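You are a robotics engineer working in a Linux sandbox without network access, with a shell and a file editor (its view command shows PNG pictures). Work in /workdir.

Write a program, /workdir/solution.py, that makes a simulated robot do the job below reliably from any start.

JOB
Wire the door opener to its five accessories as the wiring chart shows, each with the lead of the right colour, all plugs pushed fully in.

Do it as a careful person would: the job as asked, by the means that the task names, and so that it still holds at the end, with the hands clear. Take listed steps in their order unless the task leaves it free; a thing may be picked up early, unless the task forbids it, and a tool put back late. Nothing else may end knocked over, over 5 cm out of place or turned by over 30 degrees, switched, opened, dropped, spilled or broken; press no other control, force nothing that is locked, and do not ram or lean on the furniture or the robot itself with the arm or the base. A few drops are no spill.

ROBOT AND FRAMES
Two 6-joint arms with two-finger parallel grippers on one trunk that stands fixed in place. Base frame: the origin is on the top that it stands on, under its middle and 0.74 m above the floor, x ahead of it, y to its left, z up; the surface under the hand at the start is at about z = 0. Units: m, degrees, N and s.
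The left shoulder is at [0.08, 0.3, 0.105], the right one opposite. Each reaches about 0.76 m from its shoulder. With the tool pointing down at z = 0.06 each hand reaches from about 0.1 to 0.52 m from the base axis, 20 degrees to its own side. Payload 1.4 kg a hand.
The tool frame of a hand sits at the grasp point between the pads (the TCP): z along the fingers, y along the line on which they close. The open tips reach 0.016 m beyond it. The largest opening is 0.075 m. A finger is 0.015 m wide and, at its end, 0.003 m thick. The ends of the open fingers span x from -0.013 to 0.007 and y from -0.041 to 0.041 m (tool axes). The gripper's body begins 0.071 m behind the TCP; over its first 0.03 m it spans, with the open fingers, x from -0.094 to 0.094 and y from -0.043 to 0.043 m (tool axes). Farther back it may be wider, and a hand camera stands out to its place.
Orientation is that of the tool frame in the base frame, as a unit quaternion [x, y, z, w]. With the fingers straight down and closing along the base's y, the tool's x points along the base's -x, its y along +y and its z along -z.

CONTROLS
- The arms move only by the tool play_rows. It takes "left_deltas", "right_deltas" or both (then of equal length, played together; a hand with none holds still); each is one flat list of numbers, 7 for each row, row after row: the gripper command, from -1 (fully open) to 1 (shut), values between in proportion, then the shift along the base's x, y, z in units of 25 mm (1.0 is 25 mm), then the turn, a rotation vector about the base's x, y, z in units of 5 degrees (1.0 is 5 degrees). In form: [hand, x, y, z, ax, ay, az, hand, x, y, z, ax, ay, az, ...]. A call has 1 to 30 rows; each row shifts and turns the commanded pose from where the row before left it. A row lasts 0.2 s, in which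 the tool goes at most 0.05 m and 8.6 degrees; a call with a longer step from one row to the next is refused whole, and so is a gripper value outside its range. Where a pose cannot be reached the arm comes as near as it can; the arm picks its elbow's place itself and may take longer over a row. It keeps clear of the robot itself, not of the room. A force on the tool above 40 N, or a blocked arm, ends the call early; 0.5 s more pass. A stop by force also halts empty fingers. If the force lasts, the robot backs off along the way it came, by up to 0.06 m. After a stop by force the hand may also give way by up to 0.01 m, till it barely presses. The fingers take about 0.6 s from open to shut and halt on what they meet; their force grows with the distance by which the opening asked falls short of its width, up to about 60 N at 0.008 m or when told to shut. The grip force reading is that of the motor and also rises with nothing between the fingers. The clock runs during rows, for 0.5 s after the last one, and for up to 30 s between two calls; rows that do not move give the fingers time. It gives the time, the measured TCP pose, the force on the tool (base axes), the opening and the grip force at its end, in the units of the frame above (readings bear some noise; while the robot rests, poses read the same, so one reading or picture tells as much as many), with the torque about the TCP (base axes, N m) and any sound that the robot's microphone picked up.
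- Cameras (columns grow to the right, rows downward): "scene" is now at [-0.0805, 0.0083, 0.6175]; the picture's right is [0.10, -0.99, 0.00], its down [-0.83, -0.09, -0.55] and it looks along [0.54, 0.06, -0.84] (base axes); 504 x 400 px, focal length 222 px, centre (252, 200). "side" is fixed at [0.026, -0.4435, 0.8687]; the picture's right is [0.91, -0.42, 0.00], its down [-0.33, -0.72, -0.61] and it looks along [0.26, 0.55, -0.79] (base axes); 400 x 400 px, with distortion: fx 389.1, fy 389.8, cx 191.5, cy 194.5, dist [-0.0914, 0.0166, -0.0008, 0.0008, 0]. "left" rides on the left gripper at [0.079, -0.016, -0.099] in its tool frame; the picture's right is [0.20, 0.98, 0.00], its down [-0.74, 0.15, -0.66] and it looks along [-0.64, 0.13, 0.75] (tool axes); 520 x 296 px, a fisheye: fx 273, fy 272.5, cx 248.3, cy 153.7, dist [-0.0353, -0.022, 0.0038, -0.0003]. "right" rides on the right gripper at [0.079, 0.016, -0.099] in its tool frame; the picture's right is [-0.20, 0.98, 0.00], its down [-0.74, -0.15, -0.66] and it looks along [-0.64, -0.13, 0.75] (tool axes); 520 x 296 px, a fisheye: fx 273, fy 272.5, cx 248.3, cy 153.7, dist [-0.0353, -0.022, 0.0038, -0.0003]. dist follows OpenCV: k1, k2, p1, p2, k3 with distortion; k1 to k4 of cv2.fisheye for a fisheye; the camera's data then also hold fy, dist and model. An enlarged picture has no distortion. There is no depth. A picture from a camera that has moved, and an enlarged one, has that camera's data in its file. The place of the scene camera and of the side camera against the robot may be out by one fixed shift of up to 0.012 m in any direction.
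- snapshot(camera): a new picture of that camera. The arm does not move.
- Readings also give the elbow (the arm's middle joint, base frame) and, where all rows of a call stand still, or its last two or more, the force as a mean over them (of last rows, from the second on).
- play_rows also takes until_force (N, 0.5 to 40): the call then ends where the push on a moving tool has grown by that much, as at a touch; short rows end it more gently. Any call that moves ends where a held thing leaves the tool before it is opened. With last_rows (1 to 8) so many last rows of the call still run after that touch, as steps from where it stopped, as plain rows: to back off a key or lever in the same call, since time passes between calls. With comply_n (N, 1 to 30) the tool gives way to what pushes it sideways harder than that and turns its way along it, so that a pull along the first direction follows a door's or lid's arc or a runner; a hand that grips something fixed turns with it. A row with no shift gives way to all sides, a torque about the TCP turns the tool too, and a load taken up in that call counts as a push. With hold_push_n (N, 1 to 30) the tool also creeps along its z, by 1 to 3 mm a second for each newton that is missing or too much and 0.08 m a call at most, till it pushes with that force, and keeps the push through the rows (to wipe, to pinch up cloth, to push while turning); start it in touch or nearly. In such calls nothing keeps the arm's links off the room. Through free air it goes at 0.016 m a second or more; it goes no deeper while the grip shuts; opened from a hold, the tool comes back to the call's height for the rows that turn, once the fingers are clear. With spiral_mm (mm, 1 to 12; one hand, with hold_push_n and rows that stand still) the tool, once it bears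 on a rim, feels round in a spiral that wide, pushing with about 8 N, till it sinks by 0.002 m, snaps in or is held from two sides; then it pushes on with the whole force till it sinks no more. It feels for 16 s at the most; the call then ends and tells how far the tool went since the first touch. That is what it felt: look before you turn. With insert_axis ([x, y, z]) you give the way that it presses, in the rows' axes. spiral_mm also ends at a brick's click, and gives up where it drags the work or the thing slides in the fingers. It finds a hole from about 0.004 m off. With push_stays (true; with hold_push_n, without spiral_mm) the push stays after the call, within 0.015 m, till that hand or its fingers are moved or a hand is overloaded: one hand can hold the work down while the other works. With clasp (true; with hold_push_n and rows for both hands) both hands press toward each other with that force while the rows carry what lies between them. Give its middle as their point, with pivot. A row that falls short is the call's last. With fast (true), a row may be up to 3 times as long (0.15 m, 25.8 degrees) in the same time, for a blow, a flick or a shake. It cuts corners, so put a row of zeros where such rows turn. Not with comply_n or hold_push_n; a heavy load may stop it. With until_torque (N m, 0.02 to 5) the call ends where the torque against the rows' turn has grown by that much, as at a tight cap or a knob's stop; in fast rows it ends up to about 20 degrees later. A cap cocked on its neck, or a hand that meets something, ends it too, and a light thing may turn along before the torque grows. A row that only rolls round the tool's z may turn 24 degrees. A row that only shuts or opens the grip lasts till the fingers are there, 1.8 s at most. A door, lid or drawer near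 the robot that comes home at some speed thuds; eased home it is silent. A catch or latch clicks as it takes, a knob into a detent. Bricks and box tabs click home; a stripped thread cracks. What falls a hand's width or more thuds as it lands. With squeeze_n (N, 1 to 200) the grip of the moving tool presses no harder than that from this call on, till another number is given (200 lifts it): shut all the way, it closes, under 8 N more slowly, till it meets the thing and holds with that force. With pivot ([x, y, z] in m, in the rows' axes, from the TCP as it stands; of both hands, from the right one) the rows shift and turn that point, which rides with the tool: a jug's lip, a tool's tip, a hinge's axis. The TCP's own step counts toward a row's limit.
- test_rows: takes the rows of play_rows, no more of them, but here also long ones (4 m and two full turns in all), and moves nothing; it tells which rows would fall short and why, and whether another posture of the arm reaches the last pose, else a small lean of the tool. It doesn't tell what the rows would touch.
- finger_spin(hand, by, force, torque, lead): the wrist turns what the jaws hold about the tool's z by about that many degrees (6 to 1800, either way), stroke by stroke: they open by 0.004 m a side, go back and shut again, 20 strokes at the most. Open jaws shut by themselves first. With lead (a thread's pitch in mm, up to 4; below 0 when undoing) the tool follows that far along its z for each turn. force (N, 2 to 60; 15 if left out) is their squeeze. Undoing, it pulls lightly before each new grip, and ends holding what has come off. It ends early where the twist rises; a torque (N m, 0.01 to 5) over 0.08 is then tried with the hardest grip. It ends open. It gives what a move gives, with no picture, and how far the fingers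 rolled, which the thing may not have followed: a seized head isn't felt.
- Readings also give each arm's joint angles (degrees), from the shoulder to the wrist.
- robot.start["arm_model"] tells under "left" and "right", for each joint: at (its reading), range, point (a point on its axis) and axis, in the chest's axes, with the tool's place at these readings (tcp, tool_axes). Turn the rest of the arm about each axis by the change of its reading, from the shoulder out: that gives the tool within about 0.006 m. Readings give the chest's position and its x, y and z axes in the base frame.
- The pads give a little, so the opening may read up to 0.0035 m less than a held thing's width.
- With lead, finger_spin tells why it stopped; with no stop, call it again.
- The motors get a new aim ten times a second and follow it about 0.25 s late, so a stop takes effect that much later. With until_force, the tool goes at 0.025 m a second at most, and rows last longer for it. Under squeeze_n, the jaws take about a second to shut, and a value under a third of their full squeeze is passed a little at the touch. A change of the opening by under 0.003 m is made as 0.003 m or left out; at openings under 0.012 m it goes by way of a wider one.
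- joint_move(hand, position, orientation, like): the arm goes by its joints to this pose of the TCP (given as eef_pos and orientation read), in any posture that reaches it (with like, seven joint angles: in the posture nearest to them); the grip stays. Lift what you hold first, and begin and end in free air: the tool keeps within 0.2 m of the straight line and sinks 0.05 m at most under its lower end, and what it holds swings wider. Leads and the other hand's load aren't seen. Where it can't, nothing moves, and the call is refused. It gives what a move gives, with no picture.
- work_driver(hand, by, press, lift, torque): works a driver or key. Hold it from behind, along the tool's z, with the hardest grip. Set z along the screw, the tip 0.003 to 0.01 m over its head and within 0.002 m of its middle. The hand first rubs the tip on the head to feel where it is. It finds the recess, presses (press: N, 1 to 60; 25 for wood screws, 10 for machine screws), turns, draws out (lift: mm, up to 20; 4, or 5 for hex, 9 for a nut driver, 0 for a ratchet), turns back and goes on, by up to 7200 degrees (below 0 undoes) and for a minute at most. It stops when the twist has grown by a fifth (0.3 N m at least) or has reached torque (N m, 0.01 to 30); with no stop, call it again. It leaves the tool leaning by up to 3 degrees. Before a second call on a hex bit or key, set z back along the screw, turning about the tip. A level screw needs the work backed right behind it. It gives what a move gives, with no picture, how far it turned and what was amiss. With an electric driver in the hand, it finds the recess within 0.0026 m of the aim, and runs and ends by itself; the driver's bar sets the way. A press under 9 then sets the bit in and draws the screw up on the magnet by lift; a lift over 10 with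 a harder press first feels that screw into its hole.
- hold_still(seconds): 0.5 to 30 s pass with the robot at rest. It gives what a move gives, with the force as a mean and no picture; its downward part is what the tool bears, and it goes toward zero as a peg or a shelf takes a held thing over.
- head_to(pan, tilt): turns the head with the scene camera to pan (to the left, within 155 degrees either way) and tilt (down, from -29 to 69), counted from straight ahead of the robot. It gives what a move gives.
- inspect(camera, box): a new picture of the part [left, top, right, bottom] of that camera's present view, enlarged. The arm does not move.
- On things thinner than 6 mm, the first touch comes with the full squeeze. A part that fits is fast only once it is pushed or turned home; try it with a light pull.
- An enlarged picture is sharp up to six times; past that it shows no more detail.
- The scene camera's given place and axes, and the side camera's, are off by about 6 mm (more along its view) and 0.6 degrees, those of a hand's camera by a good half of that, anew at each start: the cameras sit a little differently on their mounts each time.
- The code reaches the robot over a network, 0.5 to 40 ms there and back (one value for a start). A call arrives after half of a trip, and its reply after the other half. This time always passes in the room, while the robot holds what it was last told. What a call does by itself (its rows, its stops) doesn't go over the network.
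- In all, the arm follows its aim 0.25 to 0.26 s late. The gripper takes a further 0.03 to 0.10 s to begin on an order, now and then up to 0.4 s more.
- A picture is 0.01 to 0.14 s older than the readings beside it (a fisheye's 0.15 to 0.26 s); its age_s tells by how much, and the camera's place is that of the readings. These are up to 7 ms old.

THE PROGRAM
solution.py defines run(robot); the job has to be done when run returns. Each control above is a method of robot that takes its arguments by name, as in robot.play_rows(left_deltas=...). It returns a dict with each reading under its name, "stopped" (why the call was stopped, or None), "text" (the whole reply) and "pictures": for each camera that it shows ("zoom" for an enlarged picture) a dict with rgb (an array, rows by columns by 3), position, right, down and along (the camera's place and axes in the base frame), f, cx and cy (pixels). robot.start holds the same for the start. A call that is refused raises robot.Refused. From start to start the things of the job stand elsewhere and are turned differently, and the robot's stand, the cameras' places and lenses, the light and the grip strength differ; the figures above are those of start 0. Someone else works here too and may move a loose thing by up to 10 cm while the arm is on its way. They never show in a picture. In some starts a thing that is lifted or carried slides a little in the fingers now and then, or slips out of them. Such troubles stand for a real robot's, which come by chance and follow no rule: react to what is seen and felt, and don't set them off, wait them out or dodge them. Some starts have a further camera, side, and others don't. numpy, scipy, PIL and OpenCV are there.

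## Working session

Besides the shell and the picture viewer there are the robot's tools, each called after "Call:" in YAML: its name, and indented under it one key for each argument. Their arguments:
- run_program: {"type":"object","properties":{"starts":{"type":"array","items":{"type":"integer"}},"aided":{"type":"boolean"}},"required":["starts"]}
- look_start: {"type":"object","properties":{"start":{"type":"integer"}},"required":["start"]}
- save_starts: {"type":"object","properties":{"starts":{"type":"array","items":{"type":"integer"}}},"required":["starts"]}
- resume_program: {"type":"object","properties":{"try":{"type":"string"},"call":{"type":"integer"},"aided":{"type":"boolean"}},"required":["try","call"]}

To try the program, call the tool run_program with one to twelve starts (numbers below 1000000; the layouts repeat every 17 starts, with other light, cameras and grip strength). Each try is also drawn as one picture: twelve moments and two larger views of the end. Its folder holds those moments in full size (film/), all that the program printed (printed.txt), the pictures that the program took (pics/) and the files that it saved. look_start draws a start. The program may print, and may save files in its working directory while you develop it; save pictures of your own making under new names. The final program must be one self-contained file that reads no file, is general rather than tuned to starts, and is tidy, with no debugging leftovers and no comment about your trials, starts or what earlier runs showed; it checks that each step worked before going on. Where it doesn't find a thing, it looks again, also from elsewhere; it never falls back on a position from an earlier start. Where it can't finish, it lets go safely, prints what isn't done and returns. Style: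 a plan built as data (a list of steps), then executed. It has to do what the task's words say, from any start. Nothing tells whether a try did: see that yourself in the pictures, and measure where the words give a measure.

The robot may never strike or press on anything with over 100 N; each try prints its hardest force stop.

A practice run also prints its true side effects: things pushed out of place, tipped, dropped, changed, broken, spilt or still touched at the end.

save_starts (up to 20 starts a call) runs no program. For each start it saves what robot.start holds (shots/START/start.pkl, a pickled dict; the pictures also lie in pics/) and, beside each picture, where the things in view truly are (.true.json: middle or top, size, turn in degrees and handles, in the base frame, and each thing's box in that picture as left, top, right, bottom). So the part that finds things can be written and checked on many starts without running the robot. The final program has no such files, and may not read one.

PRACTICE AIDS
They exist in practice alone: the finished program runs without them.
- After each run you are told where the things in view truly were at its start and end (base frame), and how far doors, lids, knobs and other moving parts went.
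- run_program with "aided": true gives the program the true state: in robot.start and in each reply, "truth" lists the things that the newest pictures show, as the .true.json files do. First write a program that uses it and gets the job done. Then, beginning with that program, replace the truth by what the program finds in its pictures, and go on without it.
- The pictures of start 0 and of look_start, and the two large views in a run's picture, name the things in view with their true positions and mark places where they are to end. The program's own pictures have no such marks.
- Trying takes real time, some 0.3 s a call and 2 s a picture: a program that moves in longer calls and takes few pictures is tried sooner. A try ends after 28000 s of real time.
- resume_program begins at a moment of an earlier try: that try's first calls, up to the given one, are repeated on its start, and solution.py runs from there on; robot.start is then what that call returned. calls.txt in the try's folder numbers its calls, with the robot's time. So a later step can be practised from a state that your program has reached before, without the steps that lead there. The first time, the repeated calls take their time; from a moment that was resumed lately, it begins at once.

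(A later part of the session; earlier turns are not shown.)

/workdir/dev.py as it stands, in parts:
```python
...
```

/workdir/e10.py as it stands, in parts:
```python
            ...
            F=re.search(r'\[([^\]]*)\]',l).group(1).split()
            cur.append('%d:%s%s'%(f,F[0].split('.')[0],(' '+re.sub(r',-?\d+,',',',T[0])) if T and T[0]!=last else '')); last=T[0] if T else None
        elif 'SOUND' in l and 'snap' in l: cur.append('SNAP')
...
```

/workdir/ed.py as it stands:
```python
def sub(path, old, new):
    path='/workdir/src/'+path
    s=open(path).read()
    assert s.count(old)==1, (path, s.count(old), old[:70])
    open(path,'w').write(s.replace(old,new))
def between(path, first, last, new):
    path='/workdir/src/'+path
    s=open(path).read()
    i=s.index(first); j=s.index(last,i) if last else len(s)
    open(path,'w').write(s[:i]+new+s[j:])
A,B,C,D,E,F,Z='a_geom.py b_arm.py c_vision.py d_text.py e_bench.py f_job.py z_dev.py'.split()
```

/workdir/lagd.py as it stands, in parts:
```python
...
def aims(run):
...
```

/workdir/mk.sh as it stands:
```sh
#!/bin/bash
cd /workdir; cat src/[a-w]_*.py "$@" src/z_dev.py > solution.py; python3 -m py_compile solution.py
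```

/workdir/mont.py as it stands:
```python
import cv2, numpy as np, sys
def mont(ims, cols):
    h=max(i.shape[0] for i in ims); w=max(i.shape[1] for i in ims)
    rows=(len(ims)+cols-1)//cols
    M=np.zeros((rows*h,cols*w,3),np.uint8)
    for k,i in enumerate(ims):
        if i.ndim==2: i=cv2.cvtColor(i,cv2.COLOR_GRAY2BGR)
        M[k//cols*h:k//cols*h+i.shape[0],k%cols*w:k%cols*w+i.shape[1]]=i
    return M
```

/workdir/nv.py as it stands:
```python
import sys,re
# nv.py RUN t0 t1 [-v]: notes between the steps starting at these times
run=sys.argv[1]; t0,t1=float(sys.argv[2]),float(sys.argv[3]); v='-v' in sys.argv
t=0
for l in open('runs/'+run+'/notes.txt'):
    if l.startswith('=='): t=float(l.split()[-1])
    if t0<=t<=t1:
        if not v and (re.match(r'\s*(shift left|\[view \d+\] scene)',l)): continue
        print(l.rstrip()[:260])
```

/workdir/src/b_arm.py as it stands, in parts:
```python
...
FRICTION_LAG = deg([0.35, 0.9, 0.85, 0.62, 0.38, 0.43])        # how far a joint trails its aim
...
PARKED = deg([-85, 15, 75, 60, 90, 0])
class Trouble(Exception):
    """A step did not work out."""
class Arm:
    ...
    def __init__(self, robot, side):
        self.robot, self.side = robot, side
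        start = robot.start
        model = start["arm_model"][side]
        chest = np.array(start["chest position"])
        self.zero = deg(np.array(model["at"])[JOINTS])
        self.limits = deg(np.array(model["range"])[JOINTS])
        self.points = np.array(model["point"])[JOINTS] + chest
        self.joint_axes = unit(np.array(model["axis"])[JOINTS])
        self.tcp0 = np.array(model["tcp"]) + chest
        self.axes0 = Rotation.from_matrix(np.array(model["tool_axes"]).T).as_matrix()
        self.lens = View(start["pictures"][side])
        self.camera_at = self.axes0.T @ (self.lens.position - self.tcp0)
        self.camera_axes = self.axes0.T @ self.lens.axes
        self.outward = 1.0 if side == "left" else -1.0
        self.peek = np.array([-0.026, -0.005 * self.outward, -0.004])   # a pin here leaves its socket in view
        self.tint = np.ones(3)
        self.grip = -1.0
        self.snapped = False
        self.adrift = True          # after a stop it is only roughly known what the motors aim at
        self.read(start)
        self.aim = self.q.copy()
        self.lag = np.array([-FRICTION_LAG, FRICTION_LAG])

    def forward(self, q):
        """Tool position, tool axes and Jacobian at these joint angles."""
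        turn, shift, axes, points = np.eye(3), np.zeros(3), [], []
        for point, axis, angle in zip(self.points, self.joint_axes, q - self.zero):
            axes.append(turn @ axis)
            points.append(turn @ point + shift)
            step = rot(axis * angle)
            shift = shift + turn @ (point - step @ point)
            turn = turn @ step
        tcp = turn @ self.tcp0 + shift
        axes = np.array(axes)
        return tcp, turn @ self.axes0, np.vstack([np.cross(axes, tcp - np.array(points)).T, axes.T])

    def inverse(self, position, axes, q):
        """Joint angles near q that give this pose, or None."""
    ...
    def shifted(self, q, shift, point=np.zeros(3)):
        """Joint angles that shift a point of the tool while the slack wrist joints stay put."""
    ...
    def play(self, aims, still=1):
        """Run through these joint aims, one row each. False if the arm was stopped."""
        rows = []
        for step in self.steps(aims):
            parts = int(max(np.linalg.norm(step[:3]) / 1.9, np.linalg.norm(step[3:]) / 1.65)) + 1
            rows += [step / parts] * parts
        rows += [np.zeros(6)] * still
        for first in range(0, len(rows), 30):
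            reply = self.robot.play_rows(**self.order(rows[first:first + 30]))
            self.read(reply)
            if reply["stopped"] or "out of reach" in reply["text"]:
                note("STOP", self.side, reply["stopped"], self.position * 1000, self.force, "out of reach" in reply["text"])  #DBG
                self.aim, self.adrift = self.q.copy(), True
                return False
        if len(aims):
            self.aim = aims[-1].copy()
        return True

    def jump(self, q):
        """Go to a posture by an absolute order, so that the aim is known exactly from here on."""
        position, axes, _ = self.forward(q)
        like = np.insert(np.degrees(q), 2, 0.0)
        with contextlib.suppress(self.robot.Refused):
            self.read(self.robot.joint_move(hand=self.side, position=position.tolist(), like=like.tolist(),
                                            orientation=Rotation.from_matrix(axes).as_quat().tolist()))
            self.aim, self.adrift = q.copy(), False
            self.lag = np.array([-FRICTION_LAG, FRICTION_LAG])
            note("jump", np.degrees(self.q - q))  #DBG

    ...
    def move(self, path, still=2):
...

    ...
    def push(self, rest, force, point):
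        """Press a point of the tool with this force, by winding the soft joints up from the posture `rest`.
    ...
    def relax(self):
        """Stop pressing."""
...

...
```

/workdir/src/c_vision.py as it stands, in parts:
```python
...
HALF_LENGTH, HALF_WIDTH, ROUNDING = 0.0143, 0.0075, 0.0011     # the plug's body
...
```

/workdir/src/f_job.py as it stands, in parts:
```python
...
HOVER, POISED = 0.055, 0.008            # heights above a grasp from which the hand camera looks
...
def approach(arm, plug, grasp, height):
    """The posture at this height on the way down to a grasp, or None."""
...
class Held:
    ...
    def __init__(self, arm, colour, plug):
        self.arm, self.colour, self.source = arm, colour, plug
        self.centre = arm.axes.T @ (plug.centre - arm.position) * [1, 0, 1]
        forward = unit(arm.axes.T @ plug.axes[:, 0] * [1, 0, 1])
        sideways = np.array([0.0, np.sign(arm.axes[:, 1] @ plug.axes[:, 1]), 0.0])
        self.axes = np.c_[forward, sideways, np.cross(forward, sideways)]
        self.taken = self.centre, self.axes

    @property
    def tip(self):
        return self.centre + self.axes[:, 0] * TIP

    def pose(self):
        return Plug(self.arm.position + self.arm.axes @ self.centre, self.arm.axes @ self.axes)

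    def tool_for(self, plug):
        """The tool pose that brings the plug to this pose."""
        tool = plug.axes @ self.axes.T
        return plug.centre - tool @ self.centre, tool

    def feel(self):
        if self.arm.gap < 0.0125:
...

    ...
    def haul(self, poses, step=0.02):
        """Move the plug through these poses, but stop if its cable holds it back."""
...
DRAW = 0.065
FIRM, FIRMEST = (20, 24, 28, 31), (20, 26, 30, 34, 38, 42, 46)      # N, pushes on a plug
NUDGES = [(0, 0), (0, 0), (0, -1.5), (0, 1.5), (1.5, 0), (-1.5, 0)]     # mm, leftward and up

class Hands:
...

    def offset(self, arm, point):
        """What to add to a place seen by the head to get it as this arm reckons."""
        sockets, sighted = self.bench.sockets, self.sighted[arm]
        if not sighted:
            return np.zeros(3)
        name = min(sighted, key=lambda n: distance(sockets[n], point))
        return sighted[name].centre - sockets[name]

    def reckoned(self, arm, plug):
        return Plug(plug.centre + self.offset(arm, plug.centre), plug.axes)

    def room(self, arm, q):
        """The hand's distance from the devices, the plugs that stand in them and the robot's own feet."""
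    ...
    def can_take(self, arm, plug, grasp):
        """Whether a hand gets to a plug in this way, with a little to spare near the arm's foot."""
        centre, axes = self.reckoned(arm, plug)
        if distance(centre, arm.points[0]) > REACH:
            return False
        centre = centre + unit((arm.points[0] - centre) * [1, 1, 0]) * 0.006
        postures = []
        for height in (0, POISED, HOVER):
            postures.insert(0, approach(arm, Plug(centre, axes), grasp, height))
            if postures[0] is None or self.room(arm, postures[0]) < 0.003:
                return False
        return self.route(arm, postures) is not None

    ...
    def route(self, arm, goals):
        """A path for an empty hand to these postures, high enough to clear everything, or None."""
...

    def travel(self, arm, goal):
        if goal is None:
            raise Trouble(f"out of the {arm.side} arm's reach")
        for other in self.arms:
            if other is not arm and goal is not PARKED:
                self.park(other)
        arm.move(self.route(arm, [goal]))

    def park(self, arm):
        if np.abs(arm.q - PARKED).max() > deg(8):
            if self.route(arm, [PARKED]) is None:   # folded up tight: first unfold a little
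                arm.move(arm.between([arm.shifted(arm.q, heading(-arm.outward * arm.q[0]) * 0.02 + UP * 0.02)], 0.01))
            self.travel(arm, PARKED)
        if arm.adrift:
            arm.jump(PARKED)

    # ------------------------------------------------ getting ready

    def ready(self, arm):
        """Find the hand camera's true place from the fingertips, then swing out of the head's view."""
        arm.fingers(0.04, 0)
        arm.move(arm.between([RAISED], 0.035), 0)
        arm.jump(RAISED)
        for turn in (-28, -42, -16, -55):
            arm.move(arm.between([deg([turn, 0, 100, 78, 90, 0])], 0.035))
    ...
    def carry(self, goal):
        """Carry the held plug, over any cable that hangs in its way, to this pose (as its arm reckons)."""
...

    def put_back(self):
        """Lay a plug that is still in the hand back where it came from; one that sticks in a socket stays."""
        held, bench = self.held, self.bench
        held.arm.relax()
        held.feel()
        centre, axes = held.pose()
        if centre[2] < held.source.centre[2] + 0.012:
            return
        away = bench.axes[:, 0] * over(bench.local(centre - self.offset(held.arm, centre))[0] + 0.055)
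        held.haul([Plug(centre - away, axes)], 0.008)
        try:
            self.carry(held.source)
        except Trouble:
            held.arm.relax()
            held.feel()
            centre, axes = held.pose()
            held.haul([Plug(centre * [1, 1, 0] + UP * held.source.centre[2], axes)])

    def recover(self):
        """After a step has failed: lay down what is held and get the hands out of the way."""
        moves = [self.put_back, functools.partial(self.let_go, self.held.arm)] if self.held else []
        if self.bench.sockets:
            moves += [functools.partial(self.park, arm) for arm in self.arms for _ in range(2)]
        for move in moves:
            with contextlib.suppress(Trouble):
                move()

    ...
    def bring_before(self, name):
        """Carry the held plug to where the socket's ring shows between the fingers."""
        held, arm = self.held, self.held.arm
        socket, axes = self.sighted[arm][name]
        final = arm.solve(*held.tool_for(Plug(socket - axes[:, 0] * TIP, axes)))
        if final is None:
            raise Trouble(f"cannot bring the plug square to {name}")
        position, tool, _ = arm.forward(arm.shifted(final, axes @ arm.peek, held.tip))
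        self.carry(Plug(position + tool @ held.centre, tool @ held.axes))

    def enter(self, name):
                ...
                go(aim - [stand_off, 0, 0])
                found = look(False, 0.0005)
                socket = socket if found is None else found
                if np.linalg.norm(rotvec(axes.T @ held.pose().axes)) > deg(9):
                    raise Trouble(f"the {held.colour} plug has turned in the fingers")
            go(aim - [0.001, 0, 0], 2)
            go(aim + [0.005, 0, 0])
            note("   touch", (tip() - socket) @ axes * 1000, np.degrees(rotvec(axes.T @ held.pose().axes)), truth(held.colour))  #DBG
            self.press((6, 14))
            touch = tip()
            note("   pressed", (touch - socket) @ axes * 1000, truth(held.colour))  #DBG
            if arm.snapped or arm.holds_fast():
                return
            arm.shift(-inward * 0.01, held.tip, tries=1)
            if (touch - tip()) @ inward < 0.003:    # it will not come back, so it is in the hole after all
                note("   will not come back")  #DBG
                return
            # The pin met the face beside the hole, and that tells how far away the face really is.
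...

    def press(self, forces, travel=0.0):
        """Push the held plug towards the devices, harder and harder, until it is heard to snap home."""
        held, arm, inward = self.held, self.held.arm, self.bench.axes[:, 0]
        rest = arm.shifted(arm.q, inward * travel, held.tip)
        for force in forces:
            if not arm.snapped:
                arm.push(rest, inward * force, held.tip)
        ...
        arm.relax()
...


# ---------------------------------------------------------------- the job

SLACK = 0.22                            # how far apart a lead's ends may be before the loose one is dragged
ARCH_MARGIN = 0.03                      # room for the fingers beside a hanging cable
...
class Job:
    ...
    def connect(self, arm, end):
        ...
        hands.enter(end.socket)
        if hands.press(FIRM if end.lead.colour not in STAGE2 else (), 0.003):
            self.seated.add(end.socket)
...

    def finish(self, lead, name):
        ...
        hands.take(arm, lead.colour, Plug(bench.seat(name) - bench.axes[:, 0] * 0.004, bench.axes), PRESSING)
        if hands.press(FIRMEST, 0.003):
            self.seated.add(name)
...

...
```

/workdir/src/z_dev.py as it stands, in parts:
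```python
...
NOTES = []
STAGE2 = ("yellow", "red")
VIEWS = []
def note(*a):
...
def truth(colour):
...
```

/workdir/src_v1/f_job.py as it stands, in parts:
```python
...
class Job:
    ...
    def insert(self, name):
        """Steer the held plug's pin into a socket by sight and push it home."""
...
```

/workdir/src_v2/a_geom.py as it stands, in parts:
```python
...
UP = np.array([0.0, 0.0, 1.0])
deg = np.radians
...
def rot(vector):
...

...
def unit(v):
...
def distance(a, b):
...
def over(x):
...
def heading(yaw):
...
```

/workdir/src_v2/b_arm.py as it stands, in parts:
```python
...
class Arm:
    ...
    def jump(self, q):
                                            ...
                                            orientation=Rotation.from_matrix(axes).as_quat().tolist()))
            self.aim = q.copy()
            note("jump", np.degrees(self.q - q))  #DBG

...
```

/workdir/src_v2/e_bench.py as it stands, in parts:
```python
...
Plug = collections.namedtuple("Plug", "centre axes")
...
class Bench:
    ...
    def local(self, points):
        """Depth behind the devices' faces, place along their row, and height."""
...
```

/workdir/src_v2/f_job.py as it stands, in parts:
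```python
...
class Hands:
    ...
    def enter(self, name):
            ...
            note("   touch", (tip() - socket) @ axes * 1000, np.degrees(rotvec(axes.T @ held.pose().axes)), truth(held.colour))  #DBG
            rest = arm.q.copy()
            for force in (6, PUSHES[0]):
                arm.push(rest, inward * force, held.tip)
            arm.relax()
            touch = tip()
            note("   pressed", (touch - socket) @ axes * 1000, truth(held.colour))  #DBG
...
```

```bash
cd /workdir && cat > e12.py <<'E'
from lagd import *
for run in sys.argv[1:]:
    O=aims(run); flag={}
    for o in O:
        s=o['side']
        if o['bad']: flag[s]=o; continue
        if o['n']>=18 and o['q'][0]<deg(-80):
            way=np.sign(o['q']-o['q0'])
            e=o['aim']-o['q']-way*FRICTION_LAG
            print(run[-2:],int(o['t']),s[0],'STOP' if s in flag else '    ',(o['J']@e)[:3]*1000,np.degrees((o['J']@e)[3:]))
            flag.pop(s,None)
E
python3 e12.py 022_start0 022_start3 | head -50
```

```text
t0 106 r      [2.36 0.87 1.39] [-0.02  0.04  0.81]
t0 137 r      [ 1.74 -1.38 -1.97] [ 0.02 -0.32  0.73]
t0 201 r      [ 5.67 -0.66 -6.9 ] [-0.32 -0.16  0.52]
t0 234 l      [ 2.49  0.31 -1.95] [-0.2  -0.15 -0.46]
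t0 282 r STOP [-1.23  0.07 -1.23] [0.89 0.1  0.19]
t0 340 r      [ 0.01  1.75 -1.49] [ 0.23 -0.15  0.55]
t0 392 l      [ 4.6  -2.79 -5.31] [-1.08 -0.3  -0.92]
t0 520 r STOP [ 0.64  1.67 -0.76] [0.87 0.15 0.64]
t0 562 l      [7.9  3.09 2.99] [ 0.28 -0.67 -1.19]
t0 617 l STOP [-2.21 -1.18 -2.33] [-0.96  0.21 -0.89]
t0 649 l STOP [-0.03 -1.19 -2.86] [-0.99  0.14 -0.99]
t0 695 l STOP [-0.48 -0.37 -1.29] [-1.08  0.09 -0.79]
t0 721 r      [ 3.11 -2.89  1.1 ] [ 0.27 -0.38  0.88]
t0 748 r      [ 4.9   1.92 -1.17] [ 0.19 -0.37  0.65]
t0 785 r      [ 4.59  2.86 -4.47] [ 0.28 -0.44  1.29]
t0 836 l      [ 4.41 -1.46 -1.52] [ 0.03 -0.07 -0.58]
t0 864 l      [ 2.98  0.69 -0.65] [-0.04 -0.22 -0.3 ]
t0 889 l      [4.61 2.74 2.27] [ 0.41 -0.28 -0.63]
t0 921 l      [2.99 5.98 2.09] [ 1.53 -0.18 -0.21]
t0 969 l      [ 1.76  0.   -1.15] [ 0.09 -0.17 -0.25]
t0 1004 l STOP [1.52 0.79 2.74] [-0.19  0.09 -0.08]
t0 1041 l STOP [-0.4  -0.24 -0.54] [-0.8   0.14 -0.32]
t0 1077 l STOP [ 0.4   0.6  -0.33] [-0.53  0.08 -0.21]
t0 1114 l STOP [-1.95  3.72  0.62] [-0.63  0.03 -0.22]
t3 56 r      [ 4.16 -1.22  1.55] [-0.31 -0.27  1.16]
t3 102 r STOP [-0.46 -0.44  0.18] [0.41 0.2  0.63]
t3 131 r STOP [-0.2   1.02 -0.88] [0.59 0.04 0.95]
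t3 182 r      [2.77 0.46 0.72] [0.05 0.06 0.37]
t3 214 r      [ 1.76 -1.27  0.77] [-0.03  0.11  0.48]
t3 264 r STOP [ 0.13 -0.93 -0.32] [0.76 0.23 0.06]
t3 320 r STOP [ 0.19  1.11 -1.65] [0.64 0.01 1.08]
t3 373 r      [2.52 0.58 0.27] [-0.27 -0.18  0.64]
t3 405 r      [ 3.65 -5.14  1.96] [-1.66 -0.2   0.38]
t3 460 r STOP [-0.15 -1.08  0.11] [0.61 0.11 0.23]
t3 494 l      [ 4.4   6.45 -0.92] [ 0.19 -0.77 -0.64]
t3 593 l      [ 5.35  5.02 -1.4 ] [ 0.09 -0.74 -0.84]
t3 689 l      [ 2.99  4.74 -1.16] [ 0.49 -0.52 -0.79]
t3 743 l      [ 5.1   6.06 -1.1 ] [ 0.52 -0.56 -0.98]
t3 782 l STOP [ 2.37  3.96 -0.47] [-0.21  0.47 -1.61]
t3 821 l STOP [2.73 1.94 0.29] [-0.3   0.37 -1.63]
t3 856 l      [ 4.83 -0.22  0.8 ] [-0.12 -0.04 -0.67]
t3 907 l STOP [0.99 2.24 0.49] [-0.19  0.47 -1.35]
t3 969 r      [ 4.43 -6.72  3.35] [-1.59 -0.5   0.65]
t3 995 r      [ 4.23 -5.16  3.1 ] [-1.37 -0.24  0.66]
t3 1021 r      [ 5.62 -3.95  1.98] [-1.38 -0.17  0.57]
t3 1077 r      [ 3.56  0.62 -4.6 ] [-0.06 -0.05  0.55]
t3 1111 l      [ 3.17 -1.23  0.74] [-0.01 -0.07 -0.75]
t3 1138 r      [6.14 0.78 0.04] [ 0.33 -1.17  0.18]
t3 1182 l      [0.59 0.22 0.55] [-0.06 -0.37  0.12]
t3 1227 l      [ 1.77  1.91 -0.09] [-0.24 -0.1  -0.52]
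```

```bash
cd /workdir && python3 nv.py 022_start0 393 431 | grep -v "\[view" | cut -c1-250 | head -32; echo; python3 nv.py 022_start2 972 973 | grep -v "\[view" | cut -c1-250 | head -12; echo; grep "^scan" runs/022_start0/notes.txt | sed 's/.*| yellow/yellow/' | cut -c1-250 | uniq
```

```text
== plug in the other end of the purple lead 393.60
-- ends KEYPAD 0 False
-- shift purple [206.6 -85.4   7.5] left [30.0  0.0] [ 262.5 -175.0    7.5] 0.00 0.04
find 0.85 [-0.0 -2.6  2.0] [201.0 -80.2  13.7] [  2.9  -0.4 -50.7] 0.78
track [-0.8  1.0  1.0] [  2.6  -1.5 -52.6] 0.91
   error [15.0 -1.5 -3.8]
track [ 0.7 -0.7 -0.1] [  2.4  -1.7 -52.4] 0.94
   error [4.2 0.9 0.6]
track [ 0.8  0.4 -0.5] [  2.4  -1.7 -52.3] 0.92
   error [1.7 0.5 1.4]
track [-0.6 -0.1  0.3] [  2.4  -1.6 -52.3] 0.86
   error [ 0.7 -1.7  2.0]
track [-1.4 -2.6  4.2] [  2.0  -2.1 -52.5] 0.92
   error [-0.7 -1.4  0.8]
grip 14.10 [-0.3 -0.0 14.5] [ 0.0 -0.8  0.0] err [-0.7 -1.4  0.8]
   haul [195.8 -72.9  62.9] [-2.0  0.0 -2.7] 14.10
   foreign 0.00
TROUBLE 414 the left arm cannot carry the purple plug there
   haul [195.6 -72.5  62.9] [-0.0 -0.0 -0.0] 14.10
   haul [195.5 -77.0  31.2] [-0.9  0.4 -0.2] 14.10
== plug in the other end of the purple lead 430.10
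scan ['BACKUP BATTERY', 'WALL BUTTON', 'port 4', 'port 5', 'port 6'] | white [323.0 306.2] 12 [324.9 203.0] 0 | yellow [251.7 125.2] 12 [263.9  25.8] 0 | red | purple [208.9 -88.4] -48 | orange
-- ends KEYPAD 0 False
-- shift purple [208.9 -88.4   7.5] left [30.0  0.0] [ 262.5 -175.0    7.5] 0.00 0.04
find 0.89 [ 0.4 -4.2  1.2] [203.7 -84.8  12.9] [  0.6  -0.6 -54.7] 0.88
track [-0.6  1.9  1.1] [  0.7  -1.2 -55.4] 0.92
   error [13.6 -1.0 -6.8]
track [-0.3  1.1  0.1] [  1.1  -0.7 -54.7] 0.94
   error [-2.0 -0.3 -4.2]
track [-2.1  0.9 -1.1] [  1.3  -0.6 -54.8] 0.89
   error [-0.6 -0.7 -1.3]
grip 14.30 [ 1.0 -0.0 16.4] [0.0 0.6 0.0] err [-0.6 -0.7 -1.3]

== plug in the other end of the red lead 972.50
-- ends WALL BUTTON 0 False
-- shift red [ 243.7 -129.4    7.5] right [3.0 0.0] [ 250.0 -137.5    7.5] 0.00 0.00
TROUBLE 972 out of the right arm's reach
== plug in the other end of the red lead 972.50
scan ['BEAM RECEIVER', 'KEYPAD', 'port 1', 'port 2', 'port 4', 'port 5'] | white | yellow [406.4 262.3] 36 | red [ 243.7 -129.4] -72 | purple | orange [ 302.7 -308.7] 0 [ 359.5 -384.9] 12
-- ends WALL BUTTON 0 False
-- shift red [ 243.7 -129.4    7.5] right [3.0 0.0] [ 250.0 -137.5    7.5] 0.00 0.00
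TROUBLE 972 out of the right arm's reach
== plug in the other end of the red lead 972.50
scan ['BEAM RECEIVER', 'KEYPAD', 'port 1', 'port 2', 'port 4', 'port 5'] | white | yellow [406.4 262.3] 36 | red [ 243.8 -129.6] -72 | purple | orange [ 302.7 -308.7] 0 [ 359.5 -384.9] 12
-- ends WALL BUTTON 0 True

yellow [251.6 125.2] 12 [263.5  26.2] 12 | red [ 323.2 -101.0] -24 [ 289.4 -195.5] -24 | purple [338.4 126.8] 12 [361.3  29.4] 12 | orange [ 376.6 -178.0] 0 [ 370.1 -278.6] 0
yellow [251.7 125.2] 12 [262.5  25.8] 0 | red [ 323.2 -101.0] -24 [ 289.4 -195.5] -24 | purple [299.8  95.1] 0 [211.8 -36.6] 0 | orange [ 376.6 -178.0] 0 [ 370.1 -279.0] 0
yellow [251.7 125.2] 12 [263.0  25.8] 0 | red [ 326.1 -100.5] -24 | purple [299.7  95.0] 0 [211.9 -36.6] 0 | orange [ 376.6 -178.0] 0 [ 370.1 -279.0] 0
yellow [251.6 125.2] 12 [262.6  25.8] 0 | red [344.7 -84.7] 0 | purple [299.7  95.0] 0 [211.8 -36.6] 0 | orange [ 376.6 -178.0] 0 [ 370.1 -278.6] 0
yellow [251.6 125.2] 12 [262.6  25.8] 0 | red | purple [299.7  95.0] 0 [211.8 -36.6] 0 | orange [ 375.5 -178.7] 0 [ 370.1 -279.0] 0
yellow [251.6 125.2] 12 [262.6  25.8] 0 | red | purple [299.9  95.1] 0 [211.9 -36.6] 0 | orange [ 377.7 -178.2] 0 [ 370.1 -279.0] 0
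yellow [251.7 125.2] 12 [262.5  25.8] 0 | red | purple [300.6  95.1] 0 [211.7 -36.9] 0 | orange [ 377.7 -180.8] 12
yellow [251.7 125.2] 12 [262.6  25.8] 0 | red | purple [300.4  95.1] 0 [211.7 -36.9] 0 | orange
yellow [251.7 125.2] 12 [263.2  24.2] 0 | red | purple [206.6 -85.4] -48 | orange
yellow [251.7 125.2] 12 [263.9  25.8] 0 | red | purple [208.9 -88.4] -48 | orange
yellow [252.9 122.2] 24 [259.5 -89.6] -36 | red | purple [ 274.8 -188.4] -36 | orange
yellow [254.6 120.2] 48 [ 314.1 -139.8] -36 | red | purple | orange
yellow [254.5 120.0] 48 [ 314.1 -139.8] -36 | red | purple | orange
yellow [255.5 121.0] 48 [ 314.1 -139.8] -36 | red | purple | orange
yellow [254.6 120.2] 48 [ 314.1 -139.8] -36 | red | purple | orange
yellow [255.5 120.9] 48 [ 314.1 -139.8] -36 | red | purple | orange
yellow [255.1 120.7] 48 [ 262.9 -105.5] -24 | red | purple | orange
yellow [254.6 120.0] 24 [211.2 -68.7] -24 | red | purple | orange
yellow [262.4 131.3] 24 [338.4  59.6] 24 | red | purple | orange
yellow [262.4 131.3] 24 | red | purple | orange
yellow [262.6 131.4] 24 | red | purple | orange
yellow [213.8 120.3] 72 | red | purple | orange
yellow [318.0 275.5] 24 | red | purple | orange
yellow | red | purple | orange
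```

```bash
cd /workdir && python3 nv.py 022_start3 908 1030 | awk '/-- draw/{f=1} f' | cut -c1-200 | head -32;  python3 nv.py 022_start3 908 1030 -v | grep -A4 -B6 -- "-- draw" | grep view | head -14 | tr '\n' ' '; grep -h "^   held" runs/022*/notes.txt | sed 's/.*\] \[//; s/\].*//' | awk '{s+=$2; q+=$2*$2; n++} END{print s/n, sqrt(q/n-(s/n)^2)}'
```

```text
-- draw yellow [ 321.4 -181.5    7.5] right [15.0  0.0] [ 228.3 -168.1    7.5] [-63.6  13.5  -0.0]
   down [ 221.7 -164.6   20.1]
   down [ 222.2 -164.4   19.7]
cable grip 2.00 [-0.4 -6.8  1.8]
scan ['BACKUP BATTERY', 'BEAM RECEIVER', 'KEYPAD', 'WALL BUTTON', 'port 1', 'port 4', 'port 5', 'port 6'] | white | yellow [228.9  24.1] 48 [ 330.4 -164.0] 12 | red | purple | orange
-- ends BEAM SENDER 0.19 False port 2 0.03 True
-- draw yellow [ 330.4 -164.0    7.5] right [15.0  0.0] [ 226.8 -168.0    7.5] [-64.6   6.8  -0.0]
   down [ 218.7 -164.5   20.1]
   down [ 219.0 -164.2   19.6]
cable grip 1.30 [ 2.1 -7.9  1.9]
scan ['BACKUP BATTERY', 'BEAM RECEIVER', 'KEYPAD', 'WALL BUTTON', 'port 1', 'port 4', 'port 5', 'port 6'] | white | yellow [228.8  22.5] 48 [ 321.4 -161.8] 12 | red | purple | orange
-- ends BEAM SENDER 0.19 False port 2 0.03 True
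-- draw yellow [ 321.4 -161.8    7.5] right [15.0  0.0] [ 227.8 -167.9    7.5] [-64.6   6.8  -0.0]
   down [ 220.5 -165.1   20.3]
   down [ 220.6 -164.1   19.8]
cable grip 1.80 [ 1.6 -7.9  1.8]
scan ['BACKUP BATTERY', 'BEAM RECEIVER', 'KEYPAD', 'WALL BUTTON', 'port 1', 'port 4', 'port 5', 'port 6'] | white | yellow [229.4  20.8] 48 [ 317.4 -162.1] 12 | red | purple | orange
-- ends BEAM SENDER 0.20 False port 2 0.03 True
-- connect yellow port 2 right
  [view 253] sight port 2
sight port 2 [-4.2  0.6  1.7] [-0.0 -2.7 -2.3] 1.00 [-14.1 -23.6 -18.5] [ -0.9 -22.5  -5.2] 0.50
  [view 254] find yellow
find 0.91 [0.4 1.4 1.0] [ 317.5 -155.4   16.0] [1.8 7.0 4.6] 0.94
  [view 255] track yellow
track [-1.2 -1.5 -2.0] [1.8 4.2 4.4] 0.84
   error [15.5 -1.7 -9.7]
  [view 256] track yellow
track [ 3.3 -0.8 -1.3] [2.0 1.5 1.6] 0.94
   error [ 0.9 -0.7 -5.1]
  [view 257] track yellow
track [ 0.5 -0.7 -1.4] [2.3 1.2 1.3] 0.94
   error [ 0.3 -1.5 -2.5]
  [view 237] scene   [view 238] scene   [view 239] scene   [view 240] scene   [view 241] scene   [view 242] scene   [view 243] scene   [view 244] scene   [view 245] scene   [view 246] scene   [view 247] scene   [view 248] scene   [view 249] scene -0.615534 2.1324
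```

```bash
cd /workdir && python3 sv.py 022_start3 239 243 247 251
```

```text
310
```

View /workdir/v/a.png

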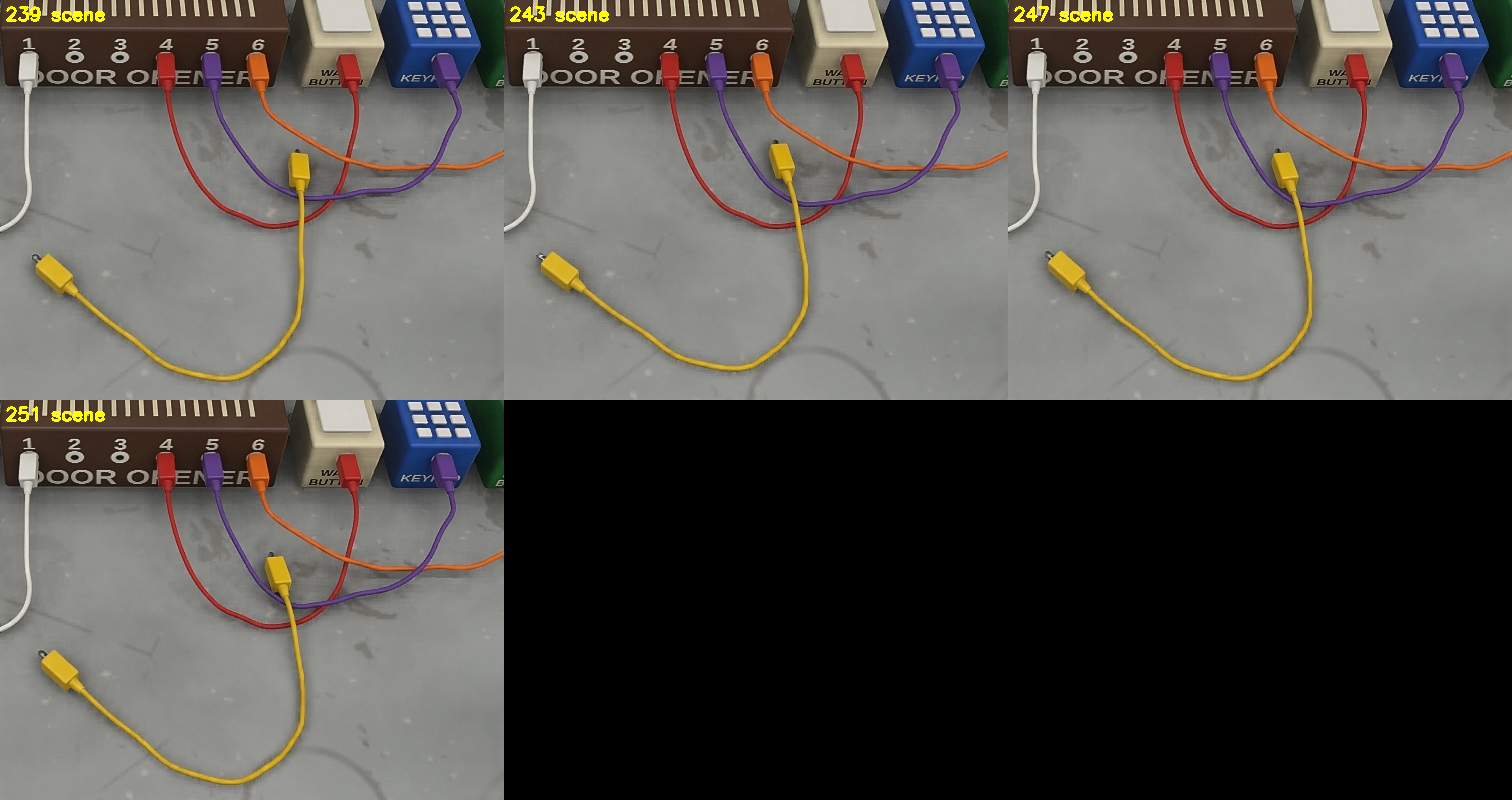

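```bash
cd /workdir && cp -r src src_v3 && python3 - <<'E'
from ed import *
sub(B,"        self.adrift = True          # after a stop it is only roughly known what the motors aim at\n","")
sub(B,"self.aim, self.adrift = self.q.copy(), True","self.aim = self.q.copy()")
sub(B,"self.aim, self.adrift = q.copy(), False","self.aim = q.copy()")
sub(B,'''    def forward(self, q):
''','''    @property
    def parked(self):
        return np.abs(self.q - PARKED).max() < deg(8)

    def forward(self, q):
''')
between(F,"    def travel(self, arm, goal):","    # ------------------------------------------------ getting ready",'''    def travel(self, arm, goal):
        if goal is None:
            raise Trouble(f"out of the {arm.side} arm's reach")
        for other in self.arms:
            if other is not arm:
                self.park(other)
        if arm.parked:      # a stop of either arm shifts the aims of both
            arm.jump(PARKED)
        arm.move(self.route(arm, [goal]))

    def park(self, arm):
        if not arm.parked:
            if self.route(arm, [PARKED]) is None:   # folded up tight: first unfold a little
                arm.move(arm.between([arm.shifted(arm.q, heading(-arm.outward * arm.q[0]) * 0.02 + UP * 0.02)], 0.01))
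            arm.move(self.route(arm, [PARKED]))

''')
between(F,"        centre = centre + unit((arm.points[0] - centre) * [1, 1, 0]) * 0.006","        return self.route(arm, postures) is not None",'''        for spare in (0.006, 0.0):
            place, postures = Plug(centre + unit((arm.points[0] - centre) * [1, 1, 0]) * spare, axes), []
            for height in (0, POISED, HOVER):
                postures.insert(0, approach(arm, place, grasp, height))
                if postures[0] is None or self.room(arm, postures[0]) < 0.003:
                    return False
''')
between(F,"    def offset(self, arm, point):","    def reckoned(",'''    def landmark(self, arm, point):
        """The socket nearest to this point among those that the arm has measured."""
        return min(self.sighted[arm], key=lambda name: distance(self.bench.sockets[name], point))

    def offset(self, arm, point):
        """What to add to a place seen by the head to get it as this arm reckons."""
        if not self.sighted[arm]:
            return np.zeros(3)
        name = self.landmark(arm, point)
        return self.sighted[arm][name].centre - self.bench.sockets[name]

''')
sub(F,'''        socket, axes = self.sighted[arm][name]
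        final =''','''        socket, axes = self.sighted[arm][name]
        tilt = np.clip(axes[2, 0] - held.source.axes[2, 0], deg(-2.5), deg(4.5))
        axes = axes @ rot([0, 0.6 * tilt, 0])       # the plug lay level, which tells the tilt better than a ring
        self.sighted[arm][name] = Plug(socket, axes)
        final =''')
sub(F,'''            self.press((6, 14))
''','''            rest = arm.q.copy()
            for force in GENTLE:
                arm.push(rest, inward * force, held.tip)
            arm.relax()
''')
between(F,"    def press(self, forces, travel=0.0):","\n\n# ---------------------------------------------------------------- the job",'''    def press(self, name, pushes):
        """Push the held plug into its socket, rocking it in case it is wedged, until it is heard to snap home."""
        held, arm = self.held, self.held.arm
        axes = self.sighted[arm][self.landmark(arm, self.bench.sockets[name])].axes
        if (held.pose().axes.T @ axes)[0, 0] < np.cos(deg(15)):
            raise Trouble(f"the {held.colour} plug hangs askew in {name}")
        tip = arm.position + arm.axes @ held.tip + self.bench.axes[:, 0] * 0.003
        for force, pitch, yaw in pushes:
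            tool = axes @ rot(deg([0, pitch, yaw])) @ held.axes.T
            rest = arm.inverse(tip - tool @ held.tip, tool, arm.q)
            if not arm.snapped and rest is not None:
                arm.push(rest, axes[:, 0] * force, held.tip)
                note("   push", force, np.array(arm.reply.get(arm.side + "_mean force", arm.force)), pitch, yaw, truth(held.colour))  #DBG
        arm.relax()
        return arm.snapped
''')
sub(F,'''FIRM, FIRMEST = (20, 24, 28, 31), (20, 26, 30, 34, 38, 42, 46)      # N, pushes on a plug
''','''GENTLE = (6, 14)                        # N, to get a pin into its hole
ROCKING = [(0, 0), (3.5, 0), (-3.5, 0), (0, 3.5), (0, -3.5)]            # degrees, nose down and leftward
FIRM = [(21, 0, 0)] + [(force, *turn) for force in (25, 30) for turn in ROCKING]
FIRMEST = [(force, *turn) for force in (26, 31, 35) for turn in ROCKING] + [(42, 0, 0), (46, 0, 0)]
''')
sub(F,"hands.press(FIRM if end.lead.colour not in STAGE2 else (), 0.003)","hands.press(end.socket, FIRM)")
sub(F,"hands.press(FIRMEST, 0.003)","hands.press(name, FIRMEST)")
sub(Z,'STAGE2 = ("yellow", "red")\n','')
between(F,"    def put_back(self):","    def recover(self):",'''    def put_back(self):
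        """Lay a plug that is still in the hand back on the table; one that sticks in a socket stays."""
        held, bench = self.held, self.bench
        held.arm.relax()
        held.feel()
        centre, axes = held.pose()
        offset = self.offset(held.arm, centre)
        table = min(held.source.centre[2], HALF_WIDTH + offset[2] + 0.006)
        if centre[2] < table + 0.012:
            return
        away = bench.axes[:, 0] * over(bench.local(centre - offset)[0] + 0.06)
        held.haul([Plug(centre - away, axes)], 0.008)
        if held.source.centre[2] < table + 0.01:
            with contextlib.suppress(Trouble):
                return self.carry(held.source)
        held.arm.relax()
        held.feel()
        centre, axes = held.pose()
        held.haul([Plug(centre * [1, 1, 0] + UP * table, axes)])

''')
E
sed -i "s/cur.append('%d:%s%s'%(f,F\[0\].split('.')\[0\],/cur.append('%d%s:%s%s'%(f,{'0 0':'','3.50 0':'d','-3.50 0':'u','0 3.50':'l','0 -3.50':'r'}.get(' '.join(l.split(']')[1].split()[:2]),''),F[0].split('.')[0],/" e10.py
./mk.sh && python3 t12.py 0 14 2>&1 | tail -30
```

```text
0 (p l 29) Rr Rl Or Ol Pl Pr (y l 29) Wr Wl Yr Yl [] 2s
14 (y l 29) (w l 29) (w l 29) Wl Wr [draw red] Or Ol (p r 29) Pl Pr Yr Yl (r r 14) Rr Rl [] 3s
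```

Call:
run_program:
  starts: [3,4,5,6]
  aided: true

```text
start 3: the program ran to its end; ended at 881 s after 987 calls; force stops 1, the hardest at 40 N; side effects: none; picture: runs/023_start3/film.png
truly, at the start (base frame, m): yellow lead middle [0.156, -0.044, 0.004]; yellow plug middle [0.263, -0.055, 0.008], turned -68.0 degrees; yellow plug middle [0.226, 0.038, 0.008], turned -68.0 degrees; white lead middle [0.256, 0.277, 0.003]; white plug middle [0.363, 0.265, 0.008], turned -69.0 degrees; white plug middle [0.326, 0.358, 0.008], turned -69.0 degrees; red lead middle [0.245, -0.202, 0.003]; red plug middle [0.35, -0.179, 0.008], turned -106.0 degrees; red plug middle [0.323, -0.276, 0.008], turned -106.0 degrees; purple lead middle [0.247, -0.038, 0.003]; purple plug middle [0.333, 0.033, 0.008], turned -88.0 degrees; purple plug middle [0.337, -0.067, 0.008], turned -88.0 degrees; orange lead middle [0.207, -0.372, 0.003]; orange plug middle [0.306, -0.332, 0.008], turned -96.0 degrees; orange plug middle [0.296, -0.431, 0.008], turned -96.0 degrees; wiring chart middle [0.649, 0.009, 0.168], turned -88.0 degrees
truly, at the end (base frame, m): yellow lead middle [0.325, 0.125, 0.03]; yellow plug middle [0.401, 0.01, 0.045], turned -90.0 degrees; yellow plug middle [0.4, 0.24, 0.044], turned -90.0 degrees; white lead middle [0.308, 0.097, 0.021]; white plug middle [0.4, 0.05, 0.044], turned -90.0 degrees; white plug middle [0.4, 0.145, 0.044], turned -90.0 degrees; red lead middle [0.314, -0.151, 0.022]; red plug middle [0.4, -0.071, 0.045], turned -89.0 degrees; red plug middle [0.401, -0.23, 0.045], turned -90.0 degrees; purple lead middle [0.32, -0.211, 0.027]; purple plug middle [0.401, -0.11, 0.045], turned -89.0 degrees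; purple plug middle [0.4, -0.314, 0.045], turned -93.0 degrees; orange lead middle [0.334, -0.277, 0.03]; orange plug middle [0.401, -0.15, 0.045], turned -89.0 degrees; orange plug middle [0.4, -0.404, 0.044], turned -92.0 degrees

start 4: the program ran to its end; ended at 1092 s after 1318 calls; force stops 0; side effects: none; picture: runs/023_start4/film.png
truly, at the start (base frame, m): yellow lead middle [0.216, 0.188, 0.003]; yellow plug middle [0.277, 0.1, 0.008], turned -117.0 degrees; yellow plug middle [0.323, 0.189, 0.008], turned -117.0 degrees; white lead middle [0.255, 0.331, 0.003]; white plug middle [0.349, 0.279, 0.008], turned -91.0 degrees; white plug middle [0.351, 0.379, 0.008], turned -91.0 degrees; red lead middle [0.253, -0.115, 0.003]; red plug middle [0.357, -0.086, 0.008], turned -102.0 degrees; red plug middle [0.336, -0.184, 0.008], turned -102.0 degrees; purple lead middle [0.266, 0.073, 0.003]; purple plug middle [0.367, 0.109, 0.008], turned -98.0 degrees; purple plug middle [0.353, 0.01, 0.008], turned -98.0 degrees; orange lead middle [0.2, -0.253, 0.003]; orange plug middle [0.306, -0.269, 0.008], turned -126.0 degrees; orange plug middle [0.247, -0.349, 0.008], turned -126.0 degrees; wiring chart middle [0.636, 0.037, 0.168], turned -90.0 degrees
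truly, at the end (base frame, m): yellow lead middle [0.326, 0.172, 0.032]; yellow plug middle [0.4, 0.06, 0.045], turned -90.0 degrees; yellow plug middle [0.401, 0.29, 0.045], turned -90.0 degrees; white lead middle [0.309, 0.148, 0.022]; white plug middle [0.401, 0.1, 0.045], turned -90.0 degrees; white plug middle [0.401, 0.195, 0.044], turned -90.0 degrees; red lead middle [0.313, -0.1, 0.023]; red plug middle [0.401, -0.02, 0.045], turned -89.0 degrees; red plug middle [0.401, -0.18, 0.045], turned -90.0 degrees; purple lead middle [0.318, -0.156, 0.029]; purple plug middle [0.4, -0.061, 0.045], turned -87.0 degrees; purple plug middle [0.4, -0.264, 0.045], turned -93.0 degrees; orange lead middle [0.334, -0.227, 0.033]; orange plug middle [0.401, -0.1, 0.045], turned -89.0 degrees; orange plug middle [0.401, -0.355, 0.045], turned -91.0 degrees

start 5: the program ran to its end; ended at 931 s after 1024 calls; force stops 0; side effects: none; picture: runs/023_start5/film.png
truly, at the start (base frame, m): yellow lead middle [0.255, 0.011, 0.003]; yellow plug middle [0.363, -0.001, 0.008], turned -70.0 degrees; yellow plug middle [0.323, 0.097, 0.008], turned -65.0 degrees; white lead middle [0.19, 0.281, 0.003]; white plug middle [0.295, 0.259, 0.008], turned -74.0 degrees; white plug middle [0.267, 0.355, 0.008], turned -74.0 degrees; red lead middle [0.174, -0.084, 0.003]; red plug middle [0.241, 0.0, 0.008], turned -67.0 degrees; red plug middle [0.281, -0.091, 0.008], turned -66.0 degrees; purple lead middle [0.245, 0.008, 0.004]; purple plug middle [0.347, 0.043, 0.008], turned -98.0 degrees; purple plug middle [0.332, -0.049, 0.008], turned -93.0 degrees; orange lead middle [0.185, -0.374, 0.003]; orange plug middle [0.253, -0.29, 0.008], turned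 -67.0 degrees; orange plug middle [0.292, -0.382, 0.008], turned -67.0 degrees; wiring chart middle [0.654, -0.029, 0.168], turned -86.0 degrees
truly, at the end (base frame, m): yellow lead middle [0.324, 0.175, 0.031]; yellow plug middle [0.401, 0.06, 0.045], turned -91.0 degrees; yellow plug middle [0.399, 0.29, 0.044], turned -90.0 degrees; white lead middle [0.308, 0.148, 0.021]; white plug middle [0.4, 0.1, 0.044], turned -90.0 degrees; white plug middle [0.4, 0.195, 0.044], turned -90.0 degrees; red lead middle [0.313, -0.096, 0.027]; red plug middle [0.401, -0.02, 0.045], turned -90.0 degrees; red plug middle [0.4, -0.18, 0.046], turned -90.0 degrees; purple lead middle [0.319, -0.16, 0.028]; purple plug middle [0.401, -0.06, 0.045], turned -90.0 degrees; purple plug middle [0.4, -0.264, 0.045], turned -93.0 degrees; orange lead middle [0.334, -0.227, 0.033]; orange plug middle [0.401, -0.1, 0.045], turned -89.0 degrees; orange plug middle [0.401, -0.354, 0.045], turned -92.0 degrees

start 6: the program ran to its end; ended at 1760 s after 2012 calls; force stops 1, the hardest at 40 N; side effects: none; picture: runs/023_start6/film.png
truly, at the start (base frame, m): yellow lead middle [0.242, 0.136, 0.003]; yellow plug middle [0.342, 0.094, 0.008], turned -85.0 degrees; yellow plug middle [0.333, 0.194, 0.008], turned -85.0 degrees; white lead middle [0.181, 0.329, 0.003]; white plug middle [0.26, 0.256, 0.008], turned -105.0 degrees; white plug middle [0.286, 0.353, 0.008], turned -105.0 degrees; red lead middle [0.2, -0.095, 0.003]; red plug middle [0.281, -0.024, 0.008], turned -77.0 degrees; red plug middle [0.304, -0.121, 0.008], turned -77.0 degrees; purple lead middle [0.247, 0.062, 0.004]; purple plug middle [0.325, 0.135, 0.008], turned -74.0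 degrees; purple plug middle [0.352, 0.039, 0.008], turned -74.0 degrees; orange lead middle [0.229, -0.364, 0.003]; orange plug middle [0.293, -0.278, 0.008], turned -64.0 degrees; orange plug middle [0.336, -0.368, 0.008], turned -64.0 degrees; wiring chart middle [0.651, 0.017, 0.168], turned -92.0 degrees
truly, at the end (base frame, m): yellow lead middle [0.327, 0.174, 0.025]; yellow plug middle [0.401, 0.06, 0.045], turned -90.0 degrees; yellow plug middle [0.401, 0.29, 0.044], turned -90.0 degrees; white lead middle [0.308, 0.148, 0.024]; white plug middle [0.401, 0.1, 0.045], turned -90.0 degrees; white plug middle [0.401, 0.195, 0.045], turned -90.0 degrees; red lead middle [0.313, -0.1, 0.023]; red plug middle [0.399, -0.02, 0.045], turned -90.0 degrees; red plug middle [0.401, -0.18, 0.045], turned -90.0 degrees; purple lead middle [0.32, -0.162, 0.027]; purple plug middle [0.401, -0.06, 0.045], turned -89.0 degrees; purple plug middle [0.401, -0.265, 0.045], turned -90.0 degrees; orange lead middle [0.336, -0.226, 0.035]; orange plug middle [0.401, -0.1, 0.045], turned -90.0 degrees; orange plug middle [0.401, -0.355, 0.045], turned -91.0 degrees
```

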